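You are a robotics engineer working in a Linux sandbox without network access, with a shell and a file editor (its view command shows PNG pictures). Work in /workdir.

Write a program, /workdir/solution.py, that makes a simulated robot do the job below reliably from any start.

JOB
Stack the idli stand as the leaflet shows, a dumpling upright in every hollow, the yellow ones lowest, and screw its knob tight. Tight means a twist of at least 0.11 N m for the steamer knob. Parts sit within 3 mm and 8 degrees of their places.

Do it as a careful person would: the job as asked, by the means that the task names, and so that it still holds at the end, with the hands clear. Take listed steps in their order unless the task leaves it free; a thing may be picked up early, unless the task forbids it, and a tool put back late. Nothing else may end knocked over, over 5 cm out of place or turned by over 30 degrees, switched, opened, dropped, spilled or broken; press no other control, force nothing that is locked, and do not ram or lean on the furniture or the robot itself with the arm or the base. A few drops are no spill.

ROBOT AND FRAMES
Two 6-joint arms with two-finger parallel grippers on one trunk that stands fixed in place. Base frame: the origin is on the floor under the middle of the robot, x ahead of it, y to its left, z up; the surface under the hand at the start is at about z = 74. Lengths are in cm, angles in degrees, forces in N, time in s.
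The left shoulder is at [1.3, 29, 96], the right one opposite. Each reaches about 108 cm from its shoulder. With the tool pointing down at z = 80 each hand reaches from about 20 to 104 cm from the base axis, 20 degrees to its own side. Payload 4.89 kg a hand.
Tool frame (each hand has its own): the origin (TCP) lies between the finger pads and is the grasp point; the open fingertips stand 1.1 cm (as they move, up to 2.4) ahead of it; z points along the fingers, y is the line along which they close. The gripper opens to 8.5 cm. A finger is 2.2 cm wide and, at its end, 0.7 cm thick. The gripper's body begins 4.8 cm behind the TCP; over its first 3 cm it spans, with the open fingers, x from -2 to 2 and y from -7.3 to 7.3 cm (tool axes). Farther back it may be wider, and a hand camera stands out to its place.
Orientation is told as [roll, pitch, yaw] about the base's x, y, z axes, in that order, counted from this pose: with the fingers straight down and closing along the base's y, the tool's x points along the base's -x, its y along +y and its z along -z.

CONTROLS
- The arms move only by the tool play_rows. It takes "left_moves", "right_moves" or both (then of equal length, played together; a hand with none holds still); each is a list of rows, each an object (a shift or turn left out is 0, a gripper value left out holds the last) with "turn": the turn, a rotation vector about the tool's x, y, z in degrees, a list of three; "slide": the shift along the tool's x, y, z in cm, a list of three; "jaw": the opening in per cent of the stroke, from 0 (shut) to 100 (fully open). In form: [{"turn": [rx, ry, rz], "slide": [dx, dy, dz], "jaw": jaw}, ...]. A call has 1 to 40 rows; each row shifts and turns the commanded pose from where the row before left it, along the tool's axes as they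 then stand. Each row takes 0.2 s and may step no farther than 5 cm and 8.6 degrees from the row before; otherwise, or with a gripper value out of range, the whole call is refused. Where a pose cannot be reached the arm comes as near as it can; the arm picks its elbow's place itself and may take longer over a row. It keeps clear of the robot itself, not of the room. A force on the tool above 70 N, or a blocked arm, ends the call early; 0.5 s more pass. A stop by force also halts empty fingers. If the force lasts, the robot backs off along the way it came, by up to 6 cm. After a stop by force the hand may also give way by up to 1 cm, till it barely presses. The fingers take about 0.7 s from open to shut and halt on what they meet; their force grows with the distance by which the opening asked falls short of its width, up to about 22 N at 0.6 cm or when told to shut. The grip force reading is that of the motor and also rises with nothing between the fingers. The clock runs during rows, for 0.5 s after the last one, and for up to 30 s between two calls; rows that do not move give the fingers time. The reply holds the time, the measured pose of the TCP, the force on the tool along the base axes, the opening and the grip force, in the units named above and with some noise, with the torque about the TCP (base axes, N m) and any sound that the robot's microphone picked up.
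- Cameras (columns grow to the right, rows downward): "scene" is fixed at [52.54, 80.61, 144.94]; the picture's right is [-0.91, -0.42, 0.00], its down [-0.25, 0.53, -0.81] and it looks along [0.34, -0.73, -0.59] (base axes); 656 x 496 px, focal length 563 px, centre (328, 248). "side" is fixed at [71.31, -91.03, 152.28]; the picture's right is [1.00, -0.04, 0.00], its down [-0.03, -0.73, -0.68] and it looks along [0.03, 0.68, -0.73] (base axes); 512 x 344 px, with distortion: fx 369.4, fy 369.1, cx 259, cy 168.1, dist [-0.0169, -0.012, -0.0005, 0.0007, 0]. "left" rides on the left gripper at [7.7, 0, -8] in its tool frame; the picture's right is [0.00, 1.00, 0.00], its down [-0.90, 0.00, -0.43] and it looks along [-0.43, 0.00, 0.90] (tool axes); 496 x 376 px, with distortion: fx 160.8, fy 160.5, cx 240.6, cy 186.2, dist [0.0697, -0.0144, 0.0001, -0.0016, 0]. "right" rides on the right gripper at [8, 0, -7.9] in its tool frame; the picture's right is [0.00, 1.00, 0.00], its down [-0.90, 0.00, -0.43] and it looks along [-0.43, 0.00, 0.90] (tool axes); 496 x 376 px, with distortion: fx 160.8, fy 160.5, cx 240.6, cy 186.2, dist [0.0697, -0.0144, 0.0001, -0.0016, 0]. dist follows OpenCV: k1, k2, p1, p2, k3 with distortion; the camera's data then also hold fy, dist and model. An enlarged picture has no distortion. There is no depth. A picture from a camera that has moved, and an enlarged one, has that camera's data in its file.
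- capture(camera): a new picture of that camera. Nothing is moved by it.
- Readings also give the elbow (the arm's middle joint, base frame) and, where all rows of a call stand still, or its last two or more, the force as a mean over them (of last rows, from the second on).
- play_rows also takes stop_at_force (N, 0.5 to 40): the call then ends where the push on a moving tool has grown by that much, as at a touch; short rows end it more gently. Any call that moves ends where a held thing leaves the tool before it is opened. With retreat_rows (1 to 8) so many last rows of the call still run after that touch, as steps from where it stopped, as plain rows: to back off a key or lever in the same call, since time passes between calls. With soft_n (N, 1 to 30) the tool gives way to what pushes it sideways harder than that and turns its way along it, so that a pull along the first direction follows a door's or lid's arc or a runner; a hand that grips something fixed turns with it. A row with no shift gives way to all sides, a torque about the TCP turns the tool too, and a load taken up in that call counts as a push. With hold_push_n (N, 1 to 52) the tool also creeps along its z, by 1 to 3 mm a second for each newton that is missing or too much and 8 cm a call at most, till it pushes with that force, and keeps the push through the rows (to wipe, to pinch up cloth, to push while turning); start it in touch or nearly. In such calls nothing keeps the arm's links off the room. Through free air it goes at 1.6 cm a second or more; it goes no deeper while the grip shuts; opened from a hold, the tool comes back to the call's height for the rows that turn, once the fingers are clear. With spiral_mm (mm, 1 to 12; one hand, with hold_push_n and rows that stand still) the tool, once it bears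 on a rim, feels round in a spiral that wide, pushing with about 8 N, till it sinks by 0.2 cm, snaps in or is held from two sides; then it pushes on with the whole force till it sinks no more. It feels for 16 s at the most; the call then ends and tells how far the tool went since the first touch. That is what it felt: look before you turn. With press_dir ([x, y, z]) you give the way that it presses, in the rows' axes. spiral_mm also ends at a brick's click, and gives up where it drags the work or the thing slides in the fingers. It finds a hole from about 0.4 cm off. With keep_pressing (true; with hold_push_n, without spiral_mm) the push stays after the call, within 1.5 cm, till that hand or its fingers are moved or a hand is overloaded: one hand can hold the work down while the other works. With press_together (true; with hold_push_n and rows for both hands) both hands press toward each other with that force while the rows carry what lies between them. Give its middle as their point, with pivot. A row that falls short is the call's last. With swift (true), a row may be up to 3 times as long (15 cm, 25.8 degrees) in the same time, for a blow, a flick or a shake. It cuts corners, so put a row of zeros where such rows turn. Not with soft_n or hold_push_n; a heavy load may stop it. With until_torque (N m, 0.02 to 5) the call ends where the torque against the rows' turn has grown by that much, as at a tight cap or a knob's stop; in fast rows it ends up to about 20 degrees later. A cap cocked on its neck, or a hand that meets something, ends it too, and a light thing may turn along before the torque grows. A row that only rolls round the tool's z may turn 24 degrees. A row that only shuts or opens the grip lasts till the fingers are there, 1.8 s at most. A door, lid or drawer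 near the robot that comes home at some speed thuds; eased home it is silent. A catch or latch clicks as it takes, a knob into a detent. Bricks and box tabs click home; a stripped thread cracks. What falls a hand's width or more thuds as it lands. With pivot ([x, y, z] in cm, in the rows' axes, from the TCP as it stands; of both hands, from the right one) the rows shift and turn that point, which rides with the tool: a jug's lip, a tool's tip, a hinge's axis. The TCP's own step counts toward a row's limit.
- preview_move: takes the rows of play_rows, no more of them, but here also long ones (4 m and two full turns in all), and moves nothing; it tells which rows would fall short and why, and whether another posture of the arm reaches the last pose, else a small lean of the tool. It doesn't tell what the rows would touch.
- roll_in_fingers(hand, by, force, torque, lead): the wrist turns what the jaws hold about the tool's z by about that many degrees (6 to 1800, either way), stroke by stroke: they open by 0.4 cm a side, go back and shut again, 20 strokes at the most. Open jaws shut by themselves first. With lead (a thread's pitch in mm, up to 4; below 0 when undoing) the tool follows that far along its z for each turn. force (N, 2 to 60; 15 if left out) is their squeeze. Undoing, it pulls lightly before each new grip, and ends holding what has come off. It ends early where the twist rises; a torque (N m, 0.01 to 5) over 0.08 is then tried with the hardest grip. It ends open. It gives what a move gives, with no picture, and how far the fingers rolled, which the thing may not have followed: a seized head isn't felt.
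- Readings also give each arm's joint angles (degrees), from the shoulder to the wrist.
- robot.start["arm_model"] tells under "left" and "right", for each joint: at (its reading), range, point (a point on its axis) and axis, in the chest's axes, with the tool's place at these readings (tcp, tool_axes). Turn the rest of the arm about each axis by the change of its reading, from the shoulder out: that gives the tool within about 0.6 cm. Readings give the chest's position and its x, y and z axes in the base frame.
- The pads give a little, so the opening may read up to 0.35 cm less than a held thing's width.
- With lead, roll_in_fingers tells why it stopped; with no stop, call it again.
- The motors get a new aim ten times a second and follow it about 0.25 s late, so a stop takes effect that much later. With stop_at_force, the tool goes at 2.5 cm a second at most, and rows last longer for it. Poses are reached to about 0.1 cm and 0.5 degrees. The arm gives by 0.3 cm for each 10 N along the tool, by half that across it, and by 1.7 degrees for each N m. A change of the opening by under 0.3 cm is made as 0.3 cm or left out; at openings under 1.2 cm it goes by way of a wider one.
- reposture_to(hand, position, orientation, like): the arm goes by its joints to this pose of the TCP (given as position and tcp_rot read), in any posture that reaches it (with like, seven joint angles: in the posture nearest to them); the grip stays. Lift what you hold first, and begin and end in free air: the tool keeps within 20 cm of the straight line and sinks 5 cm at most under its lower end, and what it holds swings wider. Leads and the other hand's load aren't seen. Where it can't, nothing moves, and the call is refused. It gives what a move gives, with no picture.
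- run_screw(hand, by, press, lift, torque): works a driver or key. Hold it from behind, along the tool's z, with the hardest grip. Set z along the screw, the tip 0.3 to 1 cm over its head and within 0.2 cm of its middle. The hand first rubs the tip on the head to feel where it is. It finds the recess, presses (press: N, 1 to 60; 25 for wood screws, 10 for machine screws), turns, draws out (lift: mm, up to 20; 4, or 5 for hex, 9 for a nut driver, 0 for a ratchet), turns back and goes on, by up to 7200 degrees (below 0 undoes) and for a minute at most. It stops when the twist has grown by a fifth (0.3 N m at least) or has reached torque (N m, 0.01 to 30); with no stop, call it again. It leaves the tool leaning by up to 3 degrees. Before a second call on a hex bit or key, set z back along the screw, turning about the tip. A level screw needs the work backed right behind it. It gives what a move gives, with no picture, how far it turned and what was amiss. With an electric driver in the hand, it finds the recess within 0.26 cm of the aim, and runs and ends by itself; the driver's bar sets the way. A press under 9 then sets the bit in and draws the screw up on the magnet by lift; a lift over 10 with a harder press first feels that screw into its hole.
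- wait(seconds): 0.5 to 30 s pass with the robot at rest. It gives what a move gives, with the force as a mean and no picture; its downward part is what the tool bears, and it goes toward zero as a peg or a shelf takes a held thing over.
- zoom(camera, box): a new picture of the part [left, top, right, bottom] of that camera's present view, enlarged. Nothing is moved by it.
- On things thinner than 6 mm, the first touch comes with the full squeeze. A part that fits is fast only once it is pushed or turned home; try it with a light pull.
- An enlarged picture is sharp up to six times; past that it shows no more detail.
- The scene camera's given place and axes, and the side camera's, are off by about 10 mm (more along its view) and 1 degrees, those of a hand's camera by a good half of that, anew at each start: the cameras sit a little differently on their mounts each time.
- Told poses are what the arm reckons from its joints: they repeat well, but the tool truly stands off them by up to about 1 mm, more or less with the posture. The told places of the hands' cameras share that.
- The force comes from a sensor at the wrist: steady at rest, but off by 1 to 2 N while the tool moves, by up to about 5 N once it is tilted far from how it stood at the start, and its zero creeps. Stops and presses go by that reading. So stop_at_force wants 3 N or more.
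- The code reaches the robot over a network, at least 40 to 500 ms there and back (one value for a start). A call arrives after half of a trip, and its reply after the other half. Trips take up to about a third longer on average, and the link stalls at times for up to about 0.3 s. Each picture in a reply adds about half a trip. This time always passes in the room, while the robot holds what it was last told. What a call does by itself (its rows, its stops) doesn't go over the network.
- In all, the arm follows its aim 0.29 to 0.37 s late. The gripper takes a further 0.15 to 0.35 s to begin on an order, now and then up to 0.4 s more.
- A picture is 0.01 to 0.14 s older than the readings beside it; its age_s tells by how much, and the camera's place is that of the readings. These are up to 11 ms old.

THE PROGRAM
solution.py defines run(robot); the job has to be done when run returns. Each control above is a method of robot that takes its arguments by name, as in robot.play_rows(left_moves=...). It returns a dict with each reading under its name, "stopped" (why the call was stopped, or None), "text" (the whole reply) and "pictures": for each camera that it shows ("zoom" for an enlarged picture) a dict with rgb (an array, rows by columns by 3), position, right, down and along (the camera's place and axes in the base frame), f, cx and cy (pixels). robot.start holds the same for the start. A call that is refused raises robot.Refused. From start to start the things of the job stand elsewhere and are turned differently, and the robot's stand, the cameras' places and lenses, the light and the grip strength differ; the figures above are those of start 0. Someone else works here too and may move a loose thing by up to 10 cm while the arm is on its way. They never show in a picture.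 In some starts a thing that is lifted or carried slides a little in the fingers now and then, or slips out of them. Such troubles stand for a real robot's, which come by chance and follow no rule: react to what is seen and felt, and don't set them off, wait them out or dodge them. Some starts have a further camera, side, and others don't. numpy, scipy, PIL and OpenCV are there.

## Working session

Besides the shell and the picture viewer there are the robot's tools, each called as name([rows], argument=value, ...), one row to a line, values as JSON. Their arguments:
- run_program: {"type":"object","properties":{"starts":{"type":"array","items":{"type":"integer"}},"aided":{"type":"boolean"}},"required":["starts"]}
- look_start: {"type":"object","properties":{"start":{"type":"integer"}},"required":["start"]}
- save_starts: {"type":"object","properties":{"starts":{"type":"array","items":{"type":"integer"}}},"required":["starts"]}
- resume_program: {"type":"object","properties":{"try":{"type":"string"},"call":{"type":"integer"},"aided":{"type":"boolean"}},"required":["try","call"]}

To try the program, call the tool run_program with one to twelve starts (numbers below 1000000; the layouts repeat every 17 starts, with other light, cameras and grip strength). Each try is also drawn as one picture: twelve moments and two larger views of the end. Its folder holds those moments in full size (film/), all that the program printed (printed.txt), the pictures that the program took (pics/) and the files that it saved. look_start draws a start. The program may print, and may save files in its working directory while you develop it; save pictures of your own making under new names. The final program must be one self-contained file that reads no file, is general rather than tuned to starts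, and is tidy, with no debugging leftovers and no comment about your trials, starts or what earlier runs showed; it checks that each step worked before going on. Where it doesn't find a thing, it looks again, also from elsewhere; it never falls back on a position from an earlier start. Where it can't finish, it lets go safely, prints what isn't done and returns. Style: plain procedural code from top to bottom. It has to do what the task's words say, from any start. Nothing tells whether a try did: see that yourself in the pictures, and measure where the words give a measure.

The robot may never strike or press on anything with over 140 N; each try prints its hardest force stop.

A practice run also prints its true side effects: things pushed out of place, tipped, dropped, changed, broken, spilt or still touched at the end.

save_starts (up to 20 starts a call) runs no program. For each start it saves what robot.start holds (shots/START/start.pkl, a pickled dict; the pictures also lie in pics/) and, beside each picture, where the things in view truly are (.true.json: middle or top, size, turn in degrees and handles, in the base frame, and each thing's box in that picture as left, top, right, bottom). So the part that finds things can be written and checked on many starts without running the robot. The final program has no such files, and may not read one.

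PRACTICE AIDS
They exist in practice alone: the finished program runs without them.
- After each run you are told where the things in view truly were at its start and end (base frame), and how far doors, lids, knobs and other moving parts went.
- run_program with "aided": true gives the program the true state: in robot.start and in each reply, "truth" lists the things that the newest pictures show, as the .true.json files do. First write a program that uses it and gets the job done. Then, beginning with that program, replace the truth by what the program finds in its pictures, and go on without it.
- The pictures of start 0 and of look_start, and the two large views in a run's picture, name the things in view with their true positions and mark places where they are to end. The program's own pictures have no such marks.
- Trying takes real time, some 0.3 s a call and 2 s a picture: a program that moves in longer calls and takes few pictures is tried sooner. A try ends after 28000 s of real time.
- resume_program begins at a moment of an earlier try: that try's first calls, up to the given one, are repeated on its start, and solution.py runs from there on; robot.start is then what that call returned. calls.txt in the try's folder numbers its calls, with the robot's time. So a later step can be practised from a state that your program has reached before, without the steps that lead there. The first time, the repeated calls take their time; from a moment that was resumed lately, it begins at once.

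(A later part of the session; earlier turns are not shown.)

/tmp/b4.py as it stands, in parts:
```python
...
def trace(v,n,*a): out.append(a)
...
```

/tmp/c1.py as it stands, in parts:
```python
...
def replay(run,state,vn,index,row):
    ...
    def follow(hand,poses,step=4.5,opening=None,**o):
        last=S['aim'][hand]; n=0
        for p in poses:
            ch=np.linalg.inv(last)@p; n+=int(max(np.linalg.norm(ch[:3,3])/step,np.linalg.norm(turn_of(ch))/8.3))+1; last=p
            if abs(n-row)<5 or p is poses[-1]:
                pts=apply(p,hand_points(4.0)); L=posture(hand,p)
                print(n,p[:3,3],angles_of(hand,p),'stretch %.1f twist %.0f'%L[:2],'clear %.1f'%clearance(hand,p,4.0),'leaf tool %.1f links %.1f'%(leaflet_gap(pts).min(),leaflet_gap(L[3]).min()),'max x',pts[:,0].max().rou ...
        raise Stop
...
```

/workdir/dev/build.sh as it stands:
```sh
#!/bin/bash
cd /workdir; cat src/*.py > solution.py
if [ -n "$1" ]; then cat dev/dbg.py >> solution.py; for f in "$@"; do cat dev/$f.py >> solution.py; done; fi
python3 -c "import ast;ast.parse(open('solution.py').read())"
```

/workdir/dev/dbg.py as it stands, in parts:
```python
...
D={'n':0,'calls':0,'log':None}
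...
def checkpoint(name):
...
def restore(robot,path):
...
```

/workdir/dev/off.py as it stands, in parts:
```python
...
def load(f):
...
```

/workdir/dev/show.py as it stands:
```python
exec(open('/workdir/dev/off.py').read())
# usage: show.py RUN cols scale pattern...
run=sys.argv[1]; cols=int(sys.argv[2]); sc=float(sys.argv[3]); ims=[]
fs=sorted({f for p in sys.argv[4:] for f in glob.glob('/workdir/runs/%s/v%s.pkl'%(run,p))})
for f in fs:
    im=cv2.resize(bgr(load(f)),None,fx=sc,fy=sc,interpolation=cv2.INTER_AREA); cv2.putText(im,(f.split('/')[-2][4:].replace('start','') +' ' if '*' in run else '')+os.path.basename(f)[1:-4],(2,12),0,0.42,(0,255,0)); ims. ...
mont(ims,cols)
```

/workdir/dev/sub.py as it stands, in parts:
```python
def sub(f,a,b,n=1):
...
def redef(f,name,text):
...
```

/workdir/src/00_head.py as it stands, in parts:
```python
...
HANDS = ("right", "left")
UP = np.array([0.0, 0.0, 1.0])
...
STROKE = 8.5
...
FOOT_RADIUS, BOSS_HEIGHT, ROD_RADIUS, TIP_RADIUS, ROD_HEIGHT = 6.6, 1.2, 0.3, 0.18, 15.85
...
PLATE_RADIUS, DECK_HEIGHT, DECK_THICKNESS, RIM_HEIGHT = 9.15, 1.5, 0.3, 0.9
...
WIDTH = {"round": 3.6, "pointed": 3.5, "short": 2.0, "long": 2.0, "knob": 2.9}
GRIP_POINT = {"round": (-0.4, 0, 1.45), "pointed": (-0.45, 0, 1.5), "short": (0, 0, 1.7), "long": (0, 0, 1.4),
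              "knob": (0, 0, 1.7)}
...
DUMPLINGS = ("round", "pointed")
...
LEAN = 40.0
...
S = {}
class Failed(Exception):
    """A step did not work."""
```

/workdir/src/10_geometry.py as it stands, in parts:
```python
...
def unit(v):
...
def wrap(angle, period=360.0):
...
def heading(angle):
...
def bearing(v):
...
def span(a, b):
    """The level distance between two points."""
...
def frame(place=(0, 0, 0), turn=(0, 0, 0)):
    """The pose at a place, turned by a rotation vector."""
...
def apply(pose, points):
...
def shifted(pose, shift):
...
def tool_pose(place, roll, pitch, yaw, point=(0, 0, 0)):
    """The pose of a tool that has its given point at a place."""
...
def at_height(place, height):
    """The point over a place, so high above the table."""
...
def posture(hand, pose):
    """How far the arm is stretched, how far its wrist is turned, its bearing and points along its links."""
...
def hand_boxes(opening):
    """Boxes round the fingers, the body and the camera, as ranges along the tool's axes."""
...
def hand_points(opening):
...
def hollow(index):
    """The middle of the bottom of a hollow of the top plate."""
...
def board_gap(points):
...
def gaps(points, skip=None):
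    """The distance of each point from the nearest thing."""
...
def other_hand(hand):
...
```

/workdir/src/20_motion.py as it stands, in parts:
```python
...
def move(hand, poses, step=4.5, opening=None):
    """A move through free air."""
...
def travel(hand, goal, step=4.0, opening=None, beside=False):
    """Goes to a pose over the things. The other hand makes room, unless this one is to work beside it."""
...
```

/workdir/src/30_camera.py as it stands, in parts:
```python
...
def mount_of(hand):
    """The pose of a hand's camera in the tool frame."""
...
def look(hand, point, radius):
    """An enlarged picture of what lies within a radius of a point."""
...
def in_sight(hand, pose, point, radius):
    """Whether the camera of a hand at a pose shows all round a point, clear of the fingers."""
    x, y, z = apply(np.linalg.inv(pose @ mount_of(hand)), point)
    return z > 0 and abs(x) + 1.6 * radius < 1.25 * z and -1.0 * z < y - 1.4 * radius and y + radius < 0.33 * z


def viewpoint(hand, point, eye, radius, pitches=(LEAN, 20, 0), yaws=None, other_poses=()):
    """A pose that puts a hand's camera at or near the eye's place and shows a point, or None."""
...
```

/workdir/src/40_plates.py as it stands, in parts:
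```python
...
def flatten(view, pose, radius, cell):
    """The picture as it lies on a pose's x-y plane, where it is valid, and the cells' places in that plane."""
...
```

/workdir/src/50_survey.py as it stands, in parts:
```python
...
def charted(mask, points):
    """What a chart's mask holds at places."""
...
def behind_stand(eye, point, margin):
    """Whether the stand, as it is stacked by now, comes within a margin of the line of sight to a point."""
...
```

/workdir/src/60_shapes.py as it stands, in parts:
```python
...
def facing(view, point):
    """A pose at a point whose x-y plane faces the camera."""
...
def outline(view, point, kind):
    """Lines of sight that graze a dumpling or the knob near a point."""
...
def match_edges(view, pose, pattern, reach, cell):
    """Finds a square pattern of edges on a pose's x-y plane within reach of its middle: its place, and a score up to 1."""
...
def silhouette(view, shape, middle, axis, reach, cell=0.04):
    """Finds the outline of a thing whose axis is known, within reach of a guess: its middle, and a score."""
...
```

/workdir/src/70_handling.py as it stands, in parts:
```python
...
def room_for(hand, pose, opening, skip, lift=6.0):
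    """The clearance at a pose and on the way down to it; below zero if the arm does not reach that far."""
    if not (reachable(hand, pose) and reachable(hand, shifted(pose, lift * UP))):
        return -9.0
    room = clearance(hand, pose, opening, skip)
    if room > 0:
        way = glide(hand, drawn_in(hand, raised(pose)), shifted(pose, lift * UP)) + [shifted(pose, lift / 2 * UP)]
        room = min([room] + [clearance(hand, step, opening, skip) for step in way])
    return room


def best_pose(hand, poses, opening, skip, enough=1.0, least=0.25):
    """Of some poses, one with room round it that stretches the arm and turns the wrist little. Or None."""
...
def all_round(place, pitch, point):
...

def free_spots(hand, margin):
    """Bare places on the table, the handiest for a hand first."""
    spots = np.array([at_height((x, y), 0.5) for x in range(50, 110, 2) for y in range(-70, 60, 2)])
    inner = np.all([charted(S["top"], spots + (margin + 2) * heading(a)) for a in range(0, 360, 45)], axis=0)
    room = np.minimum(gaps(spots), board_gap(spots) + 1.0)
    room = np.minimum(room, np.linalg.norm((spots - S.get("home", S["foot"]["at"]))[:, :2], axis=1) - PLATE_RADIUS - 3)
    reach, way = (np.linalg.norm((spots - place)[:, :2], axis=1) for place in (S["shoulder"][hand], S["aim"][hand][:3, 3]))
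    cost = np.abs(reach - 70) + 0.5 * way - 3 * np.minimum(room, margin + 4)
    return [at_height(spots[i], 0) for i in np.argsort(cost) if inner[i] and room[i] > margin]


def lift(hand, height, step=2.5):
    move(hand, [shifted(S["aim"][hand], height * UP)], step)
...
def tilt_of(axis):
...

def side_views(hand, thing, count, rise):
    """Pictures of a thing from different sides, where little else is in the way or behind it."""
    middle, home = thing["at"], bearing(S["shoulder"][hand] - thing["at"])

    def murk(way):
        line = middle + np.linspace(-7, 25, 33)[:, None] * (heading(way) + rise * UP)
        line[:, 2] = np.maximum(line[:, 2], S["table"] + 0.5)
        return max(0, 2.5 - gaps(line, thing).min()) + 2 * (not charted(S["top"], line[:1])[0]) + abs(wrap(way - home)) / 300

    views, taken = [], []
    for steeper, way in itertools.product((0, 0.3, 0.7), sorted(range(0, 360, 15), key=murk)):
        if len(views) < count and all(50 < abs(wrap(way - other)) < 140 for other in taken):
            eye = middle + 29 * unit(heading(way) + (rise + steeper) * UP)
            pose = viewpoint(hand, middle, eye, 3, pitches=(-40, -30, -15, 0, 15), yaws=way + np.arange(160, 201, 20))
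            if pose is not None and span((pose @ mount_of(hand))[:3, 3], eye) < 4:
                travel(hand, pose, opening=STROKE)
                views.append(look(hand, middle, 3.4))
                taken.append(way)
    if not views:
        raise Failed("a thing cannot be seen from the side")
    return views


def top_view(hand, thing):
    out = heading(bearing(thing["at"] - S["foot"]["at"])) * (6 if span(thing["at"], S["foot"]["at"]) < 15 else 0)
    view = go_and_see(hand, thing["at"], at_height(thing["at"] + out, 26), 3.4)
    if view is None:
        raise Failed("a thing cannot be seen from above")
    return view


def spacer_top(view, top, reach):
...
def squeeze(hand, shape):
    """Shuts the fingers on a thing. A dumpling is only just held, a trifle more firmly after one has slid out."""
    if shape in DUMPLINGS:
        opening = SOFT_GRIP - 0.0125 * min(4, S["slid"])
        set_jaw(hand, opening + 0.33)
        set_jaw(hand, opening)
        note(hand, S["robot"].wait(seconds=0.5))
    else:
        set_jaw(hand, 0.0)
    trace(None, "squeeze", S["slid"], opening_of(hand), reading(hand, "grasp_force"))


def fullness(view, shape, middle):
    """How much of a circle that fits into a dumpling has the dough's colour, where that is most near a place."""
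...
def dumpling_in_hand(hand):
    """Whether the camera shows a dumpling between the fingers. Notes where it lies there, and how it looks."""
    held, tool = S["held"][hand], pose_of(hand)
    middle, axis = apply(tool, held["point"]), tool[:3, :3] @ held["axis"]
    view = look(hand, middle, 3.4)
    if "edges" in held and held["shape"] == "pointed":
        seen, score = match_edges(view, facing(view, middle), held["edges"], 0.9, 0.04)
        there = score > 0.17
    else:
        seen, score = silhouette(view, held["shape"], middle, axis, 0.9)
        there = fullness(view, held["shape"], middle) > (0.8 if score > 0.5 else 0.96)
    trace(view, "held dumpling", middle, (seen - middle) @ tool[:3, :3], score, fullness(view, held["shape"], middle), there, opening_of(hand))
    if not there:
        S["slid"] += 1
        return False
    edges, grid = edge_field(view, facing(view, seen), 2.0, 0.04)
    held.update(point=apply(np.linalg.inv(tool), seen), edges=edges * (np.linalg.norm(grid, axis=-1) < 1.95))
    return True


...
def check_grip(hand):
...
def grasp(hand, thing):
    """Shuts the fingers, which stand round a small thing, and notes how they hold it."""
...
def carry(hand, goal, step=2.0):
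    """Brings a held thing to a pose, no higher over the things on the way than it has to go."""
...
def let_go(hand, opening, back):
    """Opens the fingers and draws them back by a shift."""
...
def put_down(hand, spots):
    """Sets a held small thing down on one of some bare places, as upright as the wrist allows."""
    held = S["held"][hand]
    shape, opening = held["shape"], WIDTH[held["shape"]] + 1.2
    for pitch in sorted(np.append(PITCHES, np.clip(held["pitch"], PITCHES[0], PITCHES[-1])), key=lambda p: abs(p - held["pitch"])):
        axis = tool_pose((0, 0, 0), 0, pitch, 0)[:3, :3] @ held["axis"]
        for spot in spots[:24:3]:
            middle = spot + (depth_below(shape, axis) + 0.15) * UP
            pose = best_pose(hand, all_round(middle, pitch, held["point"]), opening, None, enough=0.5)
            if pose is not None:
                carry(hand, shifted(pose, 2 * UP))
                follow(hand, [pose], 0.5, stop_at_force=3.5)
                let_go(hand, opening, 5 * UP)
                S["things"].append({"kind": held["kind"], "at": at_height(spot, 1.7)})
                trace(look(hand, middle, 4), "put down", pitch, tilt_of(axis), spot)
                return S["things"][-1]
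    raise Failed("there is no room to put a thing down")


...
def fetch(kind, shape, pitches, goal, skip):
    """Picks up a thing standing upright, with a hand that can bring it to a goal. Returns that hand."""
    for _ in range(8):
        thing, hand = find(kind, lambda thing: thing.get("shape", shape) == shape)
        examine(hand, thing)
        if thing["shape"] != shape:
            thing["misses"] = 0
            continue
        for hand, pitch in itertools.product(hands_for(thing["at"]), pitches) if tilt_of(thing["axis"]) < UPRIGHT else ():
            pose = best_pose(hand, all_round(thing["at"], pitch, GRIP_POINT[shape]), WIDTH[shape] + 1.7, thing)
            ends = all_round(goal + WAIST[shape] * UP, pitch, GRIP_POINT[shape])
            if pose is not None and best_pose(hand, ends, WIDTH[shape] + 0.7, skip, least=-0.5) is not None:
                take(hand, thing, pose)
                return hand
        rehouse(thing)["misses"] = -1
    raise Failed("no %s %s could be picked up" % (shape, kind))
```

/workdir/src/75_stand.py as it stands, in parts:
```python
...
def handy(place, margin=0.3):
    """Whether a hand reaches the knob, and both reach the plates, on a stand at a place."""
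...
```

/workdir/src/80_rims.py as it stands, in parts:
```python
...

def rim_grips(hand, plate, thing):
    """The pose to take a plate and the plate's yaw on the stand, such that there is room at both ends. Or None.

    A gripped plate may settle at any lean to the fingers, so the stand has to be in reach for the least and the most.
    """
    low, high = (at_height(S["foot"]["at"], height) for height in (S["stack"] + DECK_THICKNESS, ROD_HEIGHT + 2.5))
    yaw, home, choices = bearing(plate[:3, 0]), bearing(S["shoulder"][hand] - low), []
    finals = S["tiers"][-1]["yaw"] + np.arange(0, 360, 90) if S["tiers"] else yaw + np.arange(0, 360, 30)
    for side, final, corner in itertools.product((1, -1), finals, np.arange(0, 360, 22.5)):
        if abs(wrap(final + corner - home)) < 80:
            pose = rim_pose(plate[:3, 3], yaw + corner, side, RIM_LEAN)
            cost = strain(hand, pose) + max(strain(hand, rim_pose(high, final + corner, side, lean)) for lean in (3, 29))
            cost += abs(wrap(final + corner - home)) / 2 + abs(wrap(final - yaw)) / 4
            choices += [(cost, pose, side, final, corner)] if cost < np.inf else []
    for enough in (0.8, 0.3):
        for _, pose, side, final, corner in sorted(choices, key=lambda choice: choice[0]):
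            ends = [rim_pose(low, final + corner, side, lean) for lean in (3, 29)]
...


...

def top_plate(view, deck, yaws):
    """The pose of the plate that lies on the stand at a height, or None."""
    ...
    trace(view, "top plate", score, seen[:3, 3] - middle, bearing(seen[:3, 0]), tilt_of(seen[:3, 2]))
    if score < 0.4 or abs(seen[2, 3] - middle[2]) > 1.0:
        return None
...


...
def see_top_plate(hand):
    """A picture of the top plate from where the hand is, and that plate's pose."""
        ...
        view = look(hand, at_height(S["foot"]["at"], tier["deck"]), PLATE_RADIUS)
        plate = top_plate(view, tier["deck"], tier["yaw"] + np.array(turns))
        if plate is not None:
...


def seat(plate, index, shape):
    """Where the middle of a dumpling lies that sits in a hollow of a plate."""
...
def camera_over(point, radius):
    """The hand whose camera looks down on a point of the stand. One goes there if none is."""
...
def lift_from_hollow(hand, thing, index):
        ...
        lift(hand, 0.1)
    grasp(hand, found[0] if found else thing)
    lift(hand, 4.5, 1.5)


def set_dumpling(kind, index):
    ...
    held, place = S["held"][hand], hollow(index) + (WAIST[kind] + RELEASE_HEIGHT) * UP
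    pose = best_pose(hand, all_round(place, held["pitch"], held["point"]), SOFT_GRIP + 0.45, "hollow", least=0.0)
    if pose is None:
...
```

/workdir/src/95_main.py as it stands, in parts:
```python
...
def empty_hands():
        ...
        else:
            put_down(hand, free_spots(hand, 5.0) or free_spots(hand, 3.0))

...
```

View /tmp/v0.png

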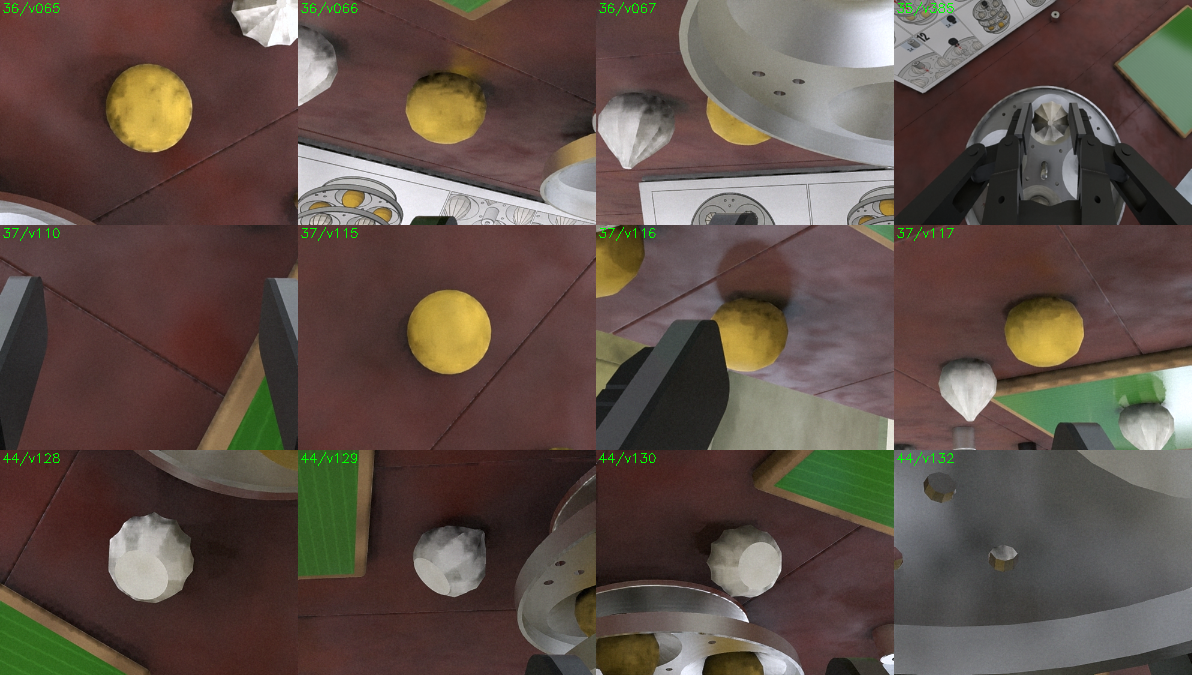

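```bash
cd /workdir; for d in runs/038_start{35,37,38,44} runs/035_start34; do echo $d; awk '/top plate/{y=$(NF-1)} /CHECKPOINT (plate_|d4p|spacer_4|knob|tight)/{printf "%s:%s ",$5,y}' $d/log.txt; echo; grep -E " twist |knob height| feel | roll " $d/log.txt | cut -d' ' -f4- | cut -c1-60 | tr '\n' ';'; echo; done; cat runs/03[3-8]*/log.txt | awk '/top plate/{if($6<0.5)print $6,$7,$8,$9,$10}' | sort | head -30; cat runs/038*/log.txt | grep -E " set .*True" | sed 's/.*\] \[//; s/\].*//' | awk '{r=sqrt($1*$1+$2*$2); h[int(r*20)]++} END{for(i=0;i<10;i++)printf "%.2f:%d ",i/20,h[i]}'
```

```text
runs/038_start35
plate_1:0.75 d4p1:-3.62 plate_2:87.42 d4p2:86.54 plate_3:87.33 d4p3:86.56 spacer_4:86.56 knob:87.18 tightening:86.99 
knob height [ 0.14 -0.21  0.58] 0.30;feel [ 0.02 -0.03 -0.48] [ 0.  -0.3  4.5];feel [-0.01 -0.05 -0.9 ] [ 2.  -2.3  4.6];roll : 600.0 strokes: 5 [80.8   5.44 92.8 ];knob height [ 0.01 -0.02  0.39] 0.79;roll : 900.0 strokes: 7 [80.75  5.41 92.63];REPLY roll_in_fingers the twist at the wrist rose to the tor;roll : 637.0 strokes: 6 stopped: the twist at the wrist rose;twist 0.27 -0.02 [-3.2  1.3 11.8];knob height [-0.01  0.02 -0.02] 0.79;
runs/038_start37
plate_1:88.70 d4p1:88.67 plate_2:88.82 d4p2:88.92 plate_3:-0.90 d4p3:0.24 spacer_4:0.24 knob:-0.04 tightening:-0.36 
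feel [ 0.04 -0.06 -0.5 ] [-0.4  0.8  4.5];feel [-0.   -0.03 -0.65] [-0.8 -0.9  3.6];roll : 600.0 strokes: 5 [85.14 -7.24 92.9 ];knob height [ 0.01 -0.01  0.46] 0.78;roll : 900.0 strokes: 7 [85.18 -7.16 92.59];REPLY roll_in_fingers the twist at the wrist rose to the tor;roll : 633.0 strokes: 6 stopped: the twist at the wrist rose;twist 0.26 0.02 [-2.5  1.3 11.2];knob height [ 0.   -0.01  0.06] 0.78;
runs/038_start38
plate_1:-0.19 d4p1:0.07 plate_2:0.21 d4p2:-0.31 plate_3:-0.13 d4p3:-0.30 spacer_4:-0.30 knob:-0.23 tightening:-0.49 
feel [-0.02  0.06 -0.5 ] [-0.5 -0.2  4.3];feel [-0.02  0.07 -0.9 ] [-3.7  0.   4.3];roll : 600.0 strokes: 5 [75.61 -2.16 92.71];knob height [-0.01  0.02  0.39] 0.77;roll : 900.0 strokes: 7 [75.58 -2.09 92.65];REPLY roll_in_fingers the twist at the wrist rose to the tor;roll : 636.0 strokes: 6 stopped: the twist at the wrist rose;twist 0.28 -0.01 [-2.8 -1.  13.2];knob height [-0.02  0.03  0.02] 0.75;
runs/038_start44
plate_1:0.35 d4p1:-0.11 plate_2:0.10 d4p2:0.39 plate_3:0.74 d4p3:3.30 spacer_4:3.30 knob:3.29 tightening:3.02 
feel [ 0.03  0.01 -0.48] [-0.8 -0.5  4.1];feel [ 0.03  0.04 -0.89] [1.7 3.6 4.1];roll : 600.0 strokes: 5 [76.57 -7.04 92.85];knob height [-0.01  0.01  0.5 ] 0.77;roll : 900.0 strokes: 7 [76.56 -7.06 92.6 ];REPLY roll_in_fingers the twist at the wrist rose to the tor;roll : 643.0 strokes: 6 stopped: the twist at the wrist rose;twist 0.21 0.00 [-2.2 -1.  11.4];knob height [-0.02  0.04  0.04] 0.73;
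runs/035_start34
plate_1:89.93 d4p1:91.61 plate_2:1.54 d4p2:1.40 plate_3:0.95 d4p3:-0.12 spacer_4:-0.12 knob:-0.62 tightening:-0.70 
feel [ 0.01  0.01 -0.44] [-0.2  0.3  4. ];feel [-0.07 -0.02 -0.84] [-3.9 -0.6  4. ];roll : 600.0 strokes: 5 [86.65 -7.24 92.91];knob height [ 0.01 -0.02  0.41] 0.81;roll : 900.0 strokes: 7 [86.67 -7.26 92.68];REPLY roll_in_fingers the twist at the wrist rose to the tor;roll : 636.0 strokes: 6 stopped: the twist at the wrist rose;twist 0.26 -0.04 [-1.  -1.1 12. ];knob height [ 0.02 -0.04  0.02] 0.79;
0.20 [0.05 0.11 0.35] 0.46
0.20 [0.07 0.11 0.39] 0.37
0.33 [ 0. -0.01 0.06]
0.33 [ 0.02 -0.01 0.03]
0.36 [-0.44 0.33 0.25] 5.47
0.38 [ 0.1 0.08 -0.79]
0.43 [-0.1 0.08 0.01] -0.12
0.44 [ 0.12 -0.04 0.02]
0.44 [-0.33 0.38 -0.02] -0.54
0.45 [-0.33 0.39 -0.02] 0.29
0.46 [-0.16 0.22 0. ]
0.48 [-0.13 0.6 -0.05] -2.07
0.00:14 0.05:21 0.10:11 0.15:4 0.20:4 0.25:5 0.30:8 0.35:1 0.40:0 0.45:0 
```

```bash
cd /workdir; for d in runs/038_start{44,37,38} runs/035_start34; do echo $d; awk '/top plate/{printf "%s ",$(NF-1)} /CHECKPOINT/{if($5~/^(d|plate)/)printf "|%s| ",$5} / squeeze /{printf "S "} /REPLY/{printf "! "} / set .*True/{printf "(%s,%s) ",$(NF-5),$(NF-4)}' $d/log.txt | cut -c1-1500; echo; done
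```

```text
runs/038_start44
S 0.35 |plate_1| S 0.19 0.76 ([-0.03,0.03) |d1p1| S 0.70 -0.06 ([-0.,0.02) |d2p1| S -0.21 -0.07 ([-0.01,0.02) |d3p1| S -0.19 -0.11 ([-0.06,0.01) |d4p1| S ! 0.10 |plate_2| 0.10 S 0.05 0.83 (0.01,-0.01) |d1p2| S 0.79 0.64 ([-0.03,0.02) |d2p2| S 0.53 0.64 ([-0.02,0.07) |d3p2| S 0.49 0.39 ([0.01,0.09) |d4p2| S 0.74 |plate_3| S 0.65 3.05 ([0.06,0.) |d1p3| S 2.92 3.17 ([0.13,0.12) |d2p3| S 3.06 3.21 (0.,-0.06) |d3p3| S S S 3.24 S 3.12 3.30 ([-0.01,0.04) |d4p3| S S S ! ! 3.29 ! 3.02 

runs/038_start37
S S S 88.70 |plate_1| S 88.74 89.02 ([-0.01,-0.06) |d1p1| S 88.97 88.52 ([-0.2,0.06) ! 88.49 ([-0.2,0.07) ! 88.48 ([-0.19,0.07) |d2p1| 88.50 88.48 S 88.48 88.55 ([-0.09,-0.03) |d3p1| S 88.53 88.67 ([0.03,0.03) |d4p1| S 88.82 |plate_2| S 88.95 88.84 (0.22,-0.19) 88.86 (0.21,-0.21) S 89.01 88.98 ([0.05,0.08) |d1p2| S 88.97 88.95 ([-0.01,-0.) |d2p2| S 88.97 88.93 ([0.04,0.05) |d3p2| S 88.96 88.92 ([0.08,0.09) |d4p2| S ! -0.90 |plate_3| S -0.85 0.95 ([-0.03,-0.09) |d1p3| S 1.00 0.16 ([0.12,0.08) |d2p3| S 0.26 0.26 (0.,-0.01) |d3p3| S 0.23 0.24 ([0.13,0.02) |d4p3| S S ! ! -0.04 ! -0.36 

runs/038_start38
S -0.19 |plate_1| S S -0.39 -0.23 ([-0.03,0.05) |d1p1| S -0.16 -0.15 ([0.06,0.09) |d2p1| S -0.30 0.11 ([-0.1,-0.) |d3p1| S 0.11 0.07 ([-0.03,0.13) |d4p1| S ! 0.21 |plate_2| S 0.15 0.21 ([0.07,0.01) |d1p2| S 0.26 0.71 (0.14,-0.09) |d2p2| S 0.74 0.70 ([0.05,0.1) |d3p2| S 0.67 -0.31 (0.01,-0.03) |d4p2| S -0.13 |plate_3| S -0.15 -0.18 (0.09,-0.06) |d1p3| S -0.18 -0.37 ([0.14,0.04) |d2p3| S -0.27 0.01 ([0.03,0.15) |d3p3| S S S 0.01 -0.30 ([0.15,0.01) |d4p3| S ! S ! ! -0.23 ! -0.49 

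runs/035_start34
S 89.93 |plate_1| S 90.00 89.97 ([0.01,0.07) |d1p1| S 89.90 S 89.90 89.87 ([-0.01,0.11) |d2p1| S 89.86 S 89.88 S 89.96 91.45 ([-0.03,-0.01) |d3p1| S 91.42 S 91.40 S 91.42 S 91.58 91.61 (0.08,-0.11) |d4p1| S 1.54 |plate_2| S S 1.62 1.54 ([,0.) |d1p2| S S 1.64 2.86 (0.04,-0.) |d2p2| S 2.90 3.01 (0.09,-0.06) |d3p2| 2.99 S 3.02 1.40 ([0.,0.05) |d4p2| S ! 18.48 ! 0.95 |plate_3| S 0.46 0.37 0.92 S 0.93 0.96 (0.01,-0.1) |d1p3| S 1.00 0.73 ([0.07,0.04) |d2p3| S 0.82 0.01 ([0.02,0.) |d3p3| S -0.01 -0.12 ([0.05,0.04) |d4p3| S ! ! S ! ! -0.62 ! -0.70 
```

```bash
cd /workdir; cat > /tmp/e.py <<'EOF'
exec(open('/workdir/dev/sub.py').read())
redef('10','clearance','''
def rod_gap(pose, opening):
    """How near the hand comes to the rod."""
    ends = [at_height(S["foot"]["at"], height) for height in (BOSS_HEIGHT, ROD_HEIGHT)]
    rod, boxes = apply(np.linalg.inv(pose), np.linspace(*ends, 40))[:, None], np.array(hand_boxes(opening))
    beyond = np.maximum(boxes[..., 0] - rod, rod - boxes[..., 1])
    return (np.linalg.norm(np.maximum(beyond, 0), axis=-1) + np.minimum(beyond.max(-1), 0)).min() - ROD_RADIUS


def clearance(hand, pose, opening, skip=None):
    """How near the hand and the arm come to the things on the table. The fingertips may come near the table."""
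    local, links = hand_points(opening), posture(hand, pose)[3]
    points = apply(pose, local)
    ground = np.minimum(points[:, 2] - S["table"], board_gap(points)) + np.where(local[:, 2] > -1.5, 0.6, -0.2)
    rod = rod_gap(pose, opening) - 0.3 if "foot" in S and skip is not S["foot"] and not isinstance(skip, type(ROD)) else np.inf
    return min(gaps(points, skip).min(), ground.min(), rod, gaps(links, skip).min() - 6.5, links[:, 2].min() - S["table"] - 7.5)
''')
sub('10','''    rod = rod_gap(pose, opening) - 0.3 if "foot" in S and skip is not S["foot"] and not isinstance(skip, type(ROD)) else np.inf
''','''    rod = np.inf if "foot" not in S or skip is S["foot"] or skip == "rod" else rod_gap(pose, opening) - 0.3
''')
sub('70','''    room = clearance(hand, pose, opening, skip)
    if room > 0:''','''    if isinstance(skip, dict) and "shape" in skip and behind_stand((pose @ mount_of(hand))[:3, 3] + 3.5 * UP, skip["at"], 0.8):
        return -9.0
    room = clearance(hand, pose, opening, skip)
    if room > 0:''')
sub('70','''"""The clearance at a pose and on the way down to it; below zero if the arm does not reach that far."""''',
 '''"""The clearance at a pose and on the way down to it; below zero if it is out of reach or the stand hides the thing."""''')
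redef('70','free_spots','''
def free_spots(hand, margin):
    """Bare places on the table, those first that are near a hand and handy for both."""
    spots = np.array([at_height((x, y), 0.5) for x in range(50, 110, 2) for y in range(-70, 60, 2)])
    inner = np.all([charted(S["top"], spots + (margin + 2) * heading(a)) for a in range(0, 360, 45)], axis=0)
    room = np.minimum(gaps(spots), board_gap(spots) + 1.0)
    stand, own, other, way = (np.linalg.norm((spots - place)[:, :2], axis=1) for place in (
        S.get("home", S["foot"]["at"]), S["shoulder"][hand], S["shoulder"][other_hand(hand)], S["aim"][hand][:3, 3]))
    room = np.minimum(room, stand - PLATE_RADIUS - 1)
    cost = np.abs(own - 70) + 2 * np.maximum(other - 77, 0) + 0.3 * way - 3 * np.minimum(room, margin + 4)
    return [at_height(spots[i], 0) for i in np.argsort(cost) if inner[i] and room[i] > margin]
''')
sub('70','for spot in spots[:24:3]:','for spot in spots[:12:3] + spots[12::max(1, len(spots) // 8)]:')
redef('70','side_views','''
def side_views(hand, thing, count, rise):
    """Pictures of a thing from different sides, where little else is in the way or behind it."""
    middle, home = thing["at"], bearing(S["shoulder"][hand] - thing["at"])

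    def murk(choice):
        steeper, way = choice
        line = middle + np.linspace(-7, 25, 33)[:, None] * (heading(way) + (rise + steeper) * UP)
        line[:, 2] = np.maximum(line[:, 2], S["table"] + 0.5)
        near = np.maximum(2.5 - gaps(line, thing), 0)
        return near[:7].max() + 2 * near[7:].max() + 2 * (not charted(S["top"], line[:1])[0]) + abs(wrap(way - home)) / 300 + 6 * steeper

    views, taken, spoilt = [], [], []
    for steeper, way in sorted(itertools.product((0, 0.3, 0.7), range(0, 360, 15)), key=murk):
        new = all(50 < abs(wrap(way - other)) < 140 for other in taken) and all(abs(wrap(way - other)) > 20 for other in spoilt)
        if len(views) < count and len(spoilt) < 4 and new:
            eye = middle + 29 * unit(heading(way) + (rise + steeper) * UP)
            pose = viewpoint(hand, middle, eye, 3, pitches=(-40, -30, -15, 0, 15), yaws=way + np.arange(160, 201, 20))
            if pose is not None and span((pose @ mount_of(hand))[:3, 3], eye) < 4:
                travel(hand, pose, opening=STROKE)
                view = look(hand, middle, 3.4)
                if thing["kind"] in DUMPLINGS and len(outline(view, middle, thing["kind"])) < 30:
                    trace(view, "spoilt", way, steeper)
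                    spoilt.append(way)
                else:
                    views.append(view)
                    taken.append(way)
    if not views:
        raise Failed("a thing cannot be seen from the side")
    return views
''')
sub('30','''    return z > 0 and abs(x) + 1.6 * radius < 1.25 * z and -1.0 * z < y - 1.4 * radius and y + radius < 0.33 * z''',
'''    lowest = 0.33 if radius > 5 or abs(x) + radius < 0.3 * z else 0.17
    return z > 0 and abs(x) + 1.6 * radius < 1.25 * z and -1.0 * z < y - 1.4 * radius and y + radius < lowest * z''')
sub('70','''    if "edges" in held and held["shape"] == "pointed":
        seen, score = match_edges(view, facing(view, middle), held["edges"], 0.9, 0.04)
        there = score > 0.17
    else:
        seen, score = silhouette(view, held["shape"], middle, axis, 0.9)
        there = fullness(view, held["shape"], middle) > (0.8 if score > 0.5 else 0.96)
''','''    there = fullness(view, held["shape"], middle) > (0.95 if held["shape"] == "round" else 0.83)
    if "edges" in held and held["shape"] == "pointed":
        seen, score = match_edges(view, facing(view, middle), held["edges"], 0.9, 0.04)
        there = there and score > 0.17
    else:
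        seen, score = silhouette(view, held["shape"], middle, axis, 0.9)
''')
sub('70','SOFT_GRIP - 0.0125 * min(4, S["slid"])','SOFT_GRIP - 0.01 * min(4, S["slid"])')
sub('80','''    grasp(hand, found[0] if found else thing)
''','''    grasp(hand, found[0] if found else thing)
    check_grip(hand)
''')
sub('80','def top_plate(view, deck, yaws):','def top_plate(view, deck, yaws, least=0.4):')
sub('80','if score < 0.4 or abs(seen[2, 3] - middle[2]) > 1.0:','if score < (least if np.linalg.norm(seen[:3, 3] - middle) < 0.3 else 0.4) or abs(seen[2, 3] - middle[2]) > 1.0:')
sub('80','plate = top_plate(view, tier["deck"], tier["yaw"] + np.array(turns))','plate = top_plate(view, tier["deck"], tier["yaw"] + np.array(turns), 0.25)')
sub('80','''S["tiers"][-1]["yaw"] + np.arange(0, 360, 90) if S["tiers"] else''','''stack_yaw(S["tiers"]) + np.arange(0, 360, 90) if S["tiers"] else''')
sub('80','''def rim_grips(hand''','''def stack_yaw(tiers):
    """The yaw that some stacked plates have in common."""
    return tiers[0]["yaw"] + np.mean([wrap(tier["yaw"] - tiers[0]["yaw"], 90) for tier in tiers])


def rim_grips(hand''')
EOF
python3 /tmp/e.py; python3 /tmp/c1.py 2>&1 | tail -12; grep CHECKPOINT runs/038_start38/log.txt | head -12
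```

```text
038_start35 leaflet [106.5 -22.2  21.5] foot [83.38  1.12 -0.04] tool [81.88  6.49 97.84] [ -0.06  20.35 159.77]
Traceback (most recent call last):
  File "/tmp/c1.py", line 22, in <module>
    replay('038_start35','plate_1',87,0,8)
    ~~~~~~^^^^^^^^^^^^^^^^^^^^^^^^^^^^^^^^
  File "/tmp/c1.py", line 20, in replay
    try: lift_from_hollow(hand,thing,index)
         ~~~~~~~~~~~~~~~~^^^^^^^^^^^^^^^^^^
  File "src", line 1825, in lift_from_hollow
Failed: there is no room to grip a dumpling in its hollow
1 c45 t80 CHECKPOINT finding_the_parts
5 c48 t91 CHECKPOINT room_for_the_stand
18 c75 t138 CHECKPOINT spacer_1
22 c77 t141 CHECKPOINT room_for_the_plates
39 c111 t206 CHECKPOINT plate_1
61 c167 t318 CHECKPOINT d1p1
74 c197 t365 CHECKPOINT d2p1
87 c228 t419 CHECKPOINT d3p1
100 c258 t473 CHECKPOINT d4p1
115 c286 t524 CHECKPOINT spacer_2
131 c318 t580 CHECKPOINT plate_2
145 c349 t637 CHECKPOINT d1p2
```

```bash
cd /workdir; cat > /tmp/c2.py <<'EOF'
exec(open('/workdir/dev/off.py').read())
S['aim']={h:tool_pose((60,-20 if h=='right' else 20,100),0,0,0) for h in HANDS}
S['leaflet']=(106,-25,20)
for foot in [(76,-5),(80,0),(83,1),(83,8),(84,-4),(86,-8),(88,-10),(85,12)]:
    f=np.array([*foot,74.2]); S['foot']={'kind':'foot','at':f}; S['things']=[S['foot']]
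    for deck in (3.5,8.2):
        S['stack']=deck; s=''
        for b in range(-90,91,15):
            S['tiers']=[{'deck':deck,'yaw':b-45,'filled':[1,2,3]}]
            r=''
            for pitch in (40,50,25):
                c='.'
                for hand in HANDS:
                    best=max(room_for(hand,p,3.9,'hollow') for p in all_round(hollow(0)+1.95*UP,pitch,GRIP_POINT['round']))
                    if best>0: c=hand[0] if c=='.' else 'B'
                r+=c
            s+=r+' '
        print(foot,handy(f),deck,s)
EOF
time python3 /tmp/c2.py
```

```text
(76, -5) True 3.5 BBB BBB BBB BBB BBB BBB BBB BBB BBB BBB BBB BBB BBB 
(76, -5) True 8.2 BBB BBB BBB BBB BBr BBB BBB BBB BBB BBB BBB BBB BBB 
(80, 0) True 3.5 BBB BBB BBB BBB BBr BBr BBB BBl BBl BBB BBB BBB BBB 
(80, 0) True 8.2 BBB BBB BBB BBB BBr rBr BBB lBl BBl BBB BBB BBB BBB 
(83, 1) True 3.5 BBB BBB BBB BBB rBr rBr BB. lBl lBl BBB BBB BBB BBB 
(83, 1) True 8.2 BBB BBB BBB BBB rBr rBr BB. lBl lBl BBl BBB BBB BBB 
(83, 8) True 3.5 BBB BBB BBB BBB BBB rBr lB. lll lll lBl BBl BBB BBB 
(83, 8) True 8.2 BBB BBB BBB BBB BBr rBr lB. lll lll lBl BBl BBB BBB 
(84, -4) True 3.5 BBB BBB BBB BBr rrr rrr rB. lBl lBl BBB BBB BBB BBB 
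(84, -4) True 8.2 BBB BBB BBr BBr rrr rrr .B. lll lBl BBB BBB BBB BBB 
(86, -8) True 3.5 BBB BBB BBr rBr rrr rrr .B. ll. lBl BBB BBB BBB BBB 
(86, -8) True 8.2 BBB BBB rBr rBr rrr rrr .B. ll. lBl BBB BBB BBB BBB 
(88, -10) False 3.5 BBB BBr rBr rrr rrr rr. ... ll. lB. BBB BBB BBB BBB 
(88, -10) False 8.2 BBB BBr rBr rrr rrr rr. ... .l. lB. BBl BBB BBB BBB 
(85, 12) True 3.5 BBB BBB BBB BBB BBr rB. .B. lll lll lll lBl BBl BBB 
(85, 12) True 8.2 BBB BBB BBB BBB BB. rB. .B. lll lll lll lBl BBl BBB 
real	0m39.177s
user	0m39.310s
sys	0m0.048s
```

```bash
cd /workdir; cat > /tmp/e.py <<'EOF'
exec(open('/workdir/dev/sub.py').read())
sub('70','best_pose(hand, ends, WIDTH[shape] + 0.7, skip, least=-0.5)','best_pose(hand, ends, WIDTH[shape] + 0.4, skip, least=-0.5 if skip == "rod" else 0.05)')
sub('80','SOFT_GRIP + 0.45, "hollow", least=0.0)','SOFT_GRIP + 0.45, "hollow", least=-0.15)')
EOF
python3 /tmp/e.py
cat > dev/t1.py <<'EOF'

def run(robot):
    restore(robot,'/workdir/runs/038_start38/state_plate_1.pkl')
    import json
    KIND='pointed'
    def shots(tag,indices):
        for index in indices:
            hand=camera_over(hollow(index),3.6)
            view,plate=see_top_plate(hand); mid=seat(plate,index,KIND)
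            T=[t for t in D['truth'] if 'dumpling' in t['name'] and span(t['centre'],S['foot']['at'])<9]
            trace(look(hand,mid,3.6),tag,index,mid,plate,T)
    shots('empty',(0,2))
    for index,tilt,drop,off in ((0,70,2.0,(0,0)),(2,0,5,(1.5,1.0)),(1,90,2.5,(0.5,0)),(3,40,4,(0,-1.5))):
        hand=fetch(KIND,KIND,(LEAN,),hollow(index),'hollow'); held=S['held'][hand]
        place=hollow(index)+(1.6+drop)*UP+[*off,0]
        pose=best_pose(hand,all_round(place,max(-45,held['pitch']-tilt),held['point']),4.0,'hollow',least=-0.1)
        carry(hand,shifted(pose,3*UP)); move(hand,[pose]); let_go(hand,5.0,5*UP)
        move(hand,[shifted(S['aim'][hand],3*UP)],opening=STROKE)
        shots('drop',[index])
    shots('all',(0,2,1,3))
    hand=camera_over(at_height(S['foot']['at'],3.5),9); see_top_plate(hand)
    print([(t['name'],t['centre'],t['tilt']) for t in D['truth'] if 'dumpling' in t['name'] and span(t['centre'],S['foot']['at'])<12])
    checkpoint('tipped')
EOF
dev/build.sh full t1
```

```text
(no output)
```

resume_program(try="038_start38", call=111, aided=true)

```text
start 38: the program ran to its end; ended at 411 s after 126 calls; force stops 0; side effects: none; picture: runs/039_start38/film.png
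truly, at the start (base frame, cm): steamer foot middle [75.6, -2.1, 81.9], turned 177.0 degrees; short spacer middle [79.5, -12.0, 75.0], turned 169.0 degrees; steamer plate middle [72.0, 17.0, 75.2], turned -90.0 degrees; round dumpling middle [74.3, -46.7, 76.5], turned 13.0 degrees; round dumpling middle [89.7, -4.0, 75.5], turned 48.0 degrees; round dumpling middle [88.3, -14.6, 75.5], turned -44.0 degrees; round dumpling middle [66.0, -53.8, 75.5], turned 42.0 degrees; long spacer middle [70.5, -13.4, 76.2], turned 134.0 degrees; steamer plate middle [81.2, 42.3, 75.2], turned -63.0 degrees; pointed dumpling middle [66.8, -29.9, 76.8], turned -91.0 degrees; pointed dumpling middle [100.2, -39.4, 75.8], turned -98.0 degrees; pointed dumpling middle [78.2, -20.9, 76.8], turned -45.0 degrees; pointed dumpling middle [98.6, -32.9, 75.8], turned 73.0 degrees; long spacer middle [61.9, -11.1, 76.2], turned -33.0 degrees; steamer plate middle [92.0, 24.0, 75.2], turned -50.0 degrees; pointed dumpling middle [68.8, -50.6, 75.6], turned -28.0 degrees
truly, at the end (base frame, cm): steamer foot middle [75.6, -2.1, 81.9], turned 177.0 degrees; short spacer middle [75.5, -2.1, 76.2], turned -176.0 degrees; steamer plate middle [75.7, -2.1, 77.2], turned -90.0 degrees; round dumpling middle [74.3, -46.7, 76.5], turned 13.0 degrees; round dumpling middle [89.7, -4.0, 75.5], turned 48.0 degrees; round dumpling middle [88.3, -14.6, 75.5], turned -44.0 degrees; round dumpling middle [66.0, -53.8, 75.5], turned 42.0 degrees; long spacer middle [70.5, -13.4, 76.2], turned 134.0 degrees; steamer plate middle [81.2, 42.3, 75.2], turned -63.0 degrees; pointed dumpling middle [71.8, 1.5, 77.6], turned -157.0 degrees; pointed dumpling middle [100.2, -39.4, 75.8], turned -98.0 degrees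; pointed dumpling middle [79.3, 1.1, 78.2], turned -166.0 degrees; pointed dumpling middle [98.6, -32.9, 75.8], turned 73.0 degrees; long spacer middle [61.9, -11.1, 76.2], turned -33.0 degrees; steamer plate middle [92.0, 24.0, 75.2], turned -50.0 degrees; pointed dumpling middle [68.8, -50.6, 75.6], turned -28.0 degrees
[('pointed dumpling', [71.8, 1.5, 77.6], 130), ('pointed dumpling', [79.3, 1.1, 78.2], 57)]
```

```bash
cd /workdir; python3 dev/show.py 039_start38 4 0.6 '*_empty' '*_drop' '*_all'; tail -2 runs/039_start38/log.txt | cut -c1-100
```

```text
53 c237 t411 top plate 0.74 [-0.02  0.02 -0.04] -0.24 0.05
54 c237 t411 CHECKPOINT tipped
```

View /tmp/v0.png

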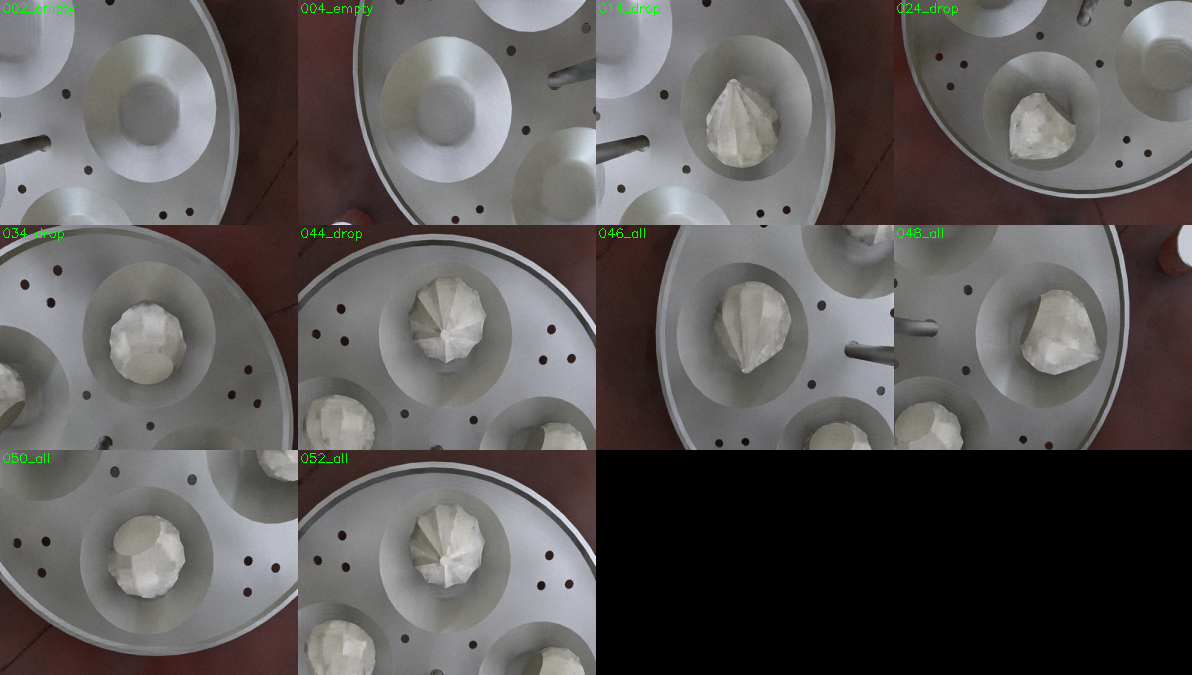

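```bash
cd /workdir; cat > /tmp/t2.py <<'EOF'
exec(open('/workdir/dev/off.py').read())
import time
AX=[UP]+[frame(turn=tilt*heading(way))[:3,2] for tilt in range(20,161,20) for way in np.arange(0,360,22/np.sin(np.radians(tilt)))]
print(len(AX))
def lying(view,kind,mid):
    r=[(*silhouette(view,kind,mid+0.3*UP,a,1.4,0.06)[::-1],a) for a in AX]
    return max(r,key=lambda x:x[0])
def rough(view,mid):
    rgb,valid,grid=flatten(view,frame(mid),2.8,0.05)
    g=np.log(rgb[...,1]+5); d=cv2.GaussianBlur(g,(0,0),1.3)-cv2.GaussianBlur(g,(0,0),2.6)
    m=valid&(np.linalg.norm(grid,axis=-1)<2.3)
    return np.percentile(np.abs(d[m]),[50,80,95])*100
fs=[f for p in ('empty','drop','all') for f in sorted(glob.glob('/workdir/runs/039_start38/v*_%s.pkl'%p))]
for f in fs:
    v=load(f); mid=v['args'][1]; t=time.time(); s,m,a=lying(v,'pointed',mid); T=[(t['centre'],t['tilt']) for t in v['args'][3] if span(t['centre'],mid)<2.5]
    print(f[-14:-4],'%.2f'%s,m-mid,'%.0f %.0f'%(tilt_of(a),bearing(a)),rough(v,mid),T)
print(time.time()-t)
n=0
for f in sorted(glob.glob('/workdir/runs/03[5-8]*/v*_set.pkl')):
    v=load(f)
    if v['args'][3]==False and n<40:
        n+=1
        if n%3: continue
        mid=v['args'][0]; print(f[14:-8],['%.2f'%lying(v,k,mid)[0] for k in DUMPLINGS],rough(v,mid))
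EOF
python3 /tmp/t2.py
```

```text
99
v002_empty 0.43 [-1.33 -0.34  0.3 ] 80 -93 [0.42 1.19 2.74] []
v004_empty 0.35 [ 0.2  -0.44  0.3 ] 80 -137 [0.39 1.06 2.59] []
/v014_drop 0.63 [ 0.2  -0.71  0.3 ] 120 139 [0.95 2.74 6.25] [([79.3, 1.2, 78.2], 58)]
/v024_drop 0.73 [-0.23 -0.8   0.3 ] 100 -160 [0.94 2.7  7.45] []
/v034_drop 0.74 [ 0.25 -0.16  0.3 ] 140 13 [1.02 3.48 7.98] [([71.8, 1.5, 77.6], 130)]
/v044_drop 0.66 [ 0.58 -0.47  0.3 ] 160 -26 [0.98 3.27 6.32] []
8/v046_all 0.67 [ 0.17 -0.72  0.3 ] 120 139 [0.94 2.74 6.22] [([79.3, 1.1, 78.2], 57)]
8/v048_all 0.78 [-0.34 -0.65  0.3 ] 100 -160 [0.92 2.87 8.61] []
8/v050_all 0.74 [ 0.24 -0.14  0.3 ] 60 37 [1.   3.66 8.26] [([71.8, 1.5, 77.6], 130)]
8/v052_all 0.66 [ 0.6  -0.49  0.3 ] 140 -56 [1.03 3.46 6.51] []
1.1249887943267822
035_start31/v125 ['0.39', '0.50'] [0.35 0.9  2.2 ]
035_start34/v068 ['0.44', '0.45'] [0.36 1.15 2.87]
035_start34/v133 ['0.37', '0.40'] [0.3  0.89 2.48]
035_start34/v271 ['0.44', '0.47'] [0.31 0.99 2.58]
035_start53/v069 ['0.38', '0.45'] [0.29 0.88 2.19]
035_start53/v121 ['0.35', '0.40'] [0.34 0.98 2.61]
035_start53/v160 ['0.35', '0.39'] [0.34 1.02 2.63]
035_start57/v119 ['0.37', '0.36'] [0.31 1.1  2.86]
035_start57/v178 ['0.43', '0.45'] [0.4  1.16 2.78]
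035_start57/v202 ['0.38', '0.44'] [0.43 1.26 3.63]
037_start57/v039 ['0.38', '0.44'] [0.34 1.08 2.53]
038_start35/v271 ['0.42', '0.41'] [0.34 1.14 2.91]
038_start36/v071 ['0.37', '0.36'] [0.41 1.01 2.62]
```

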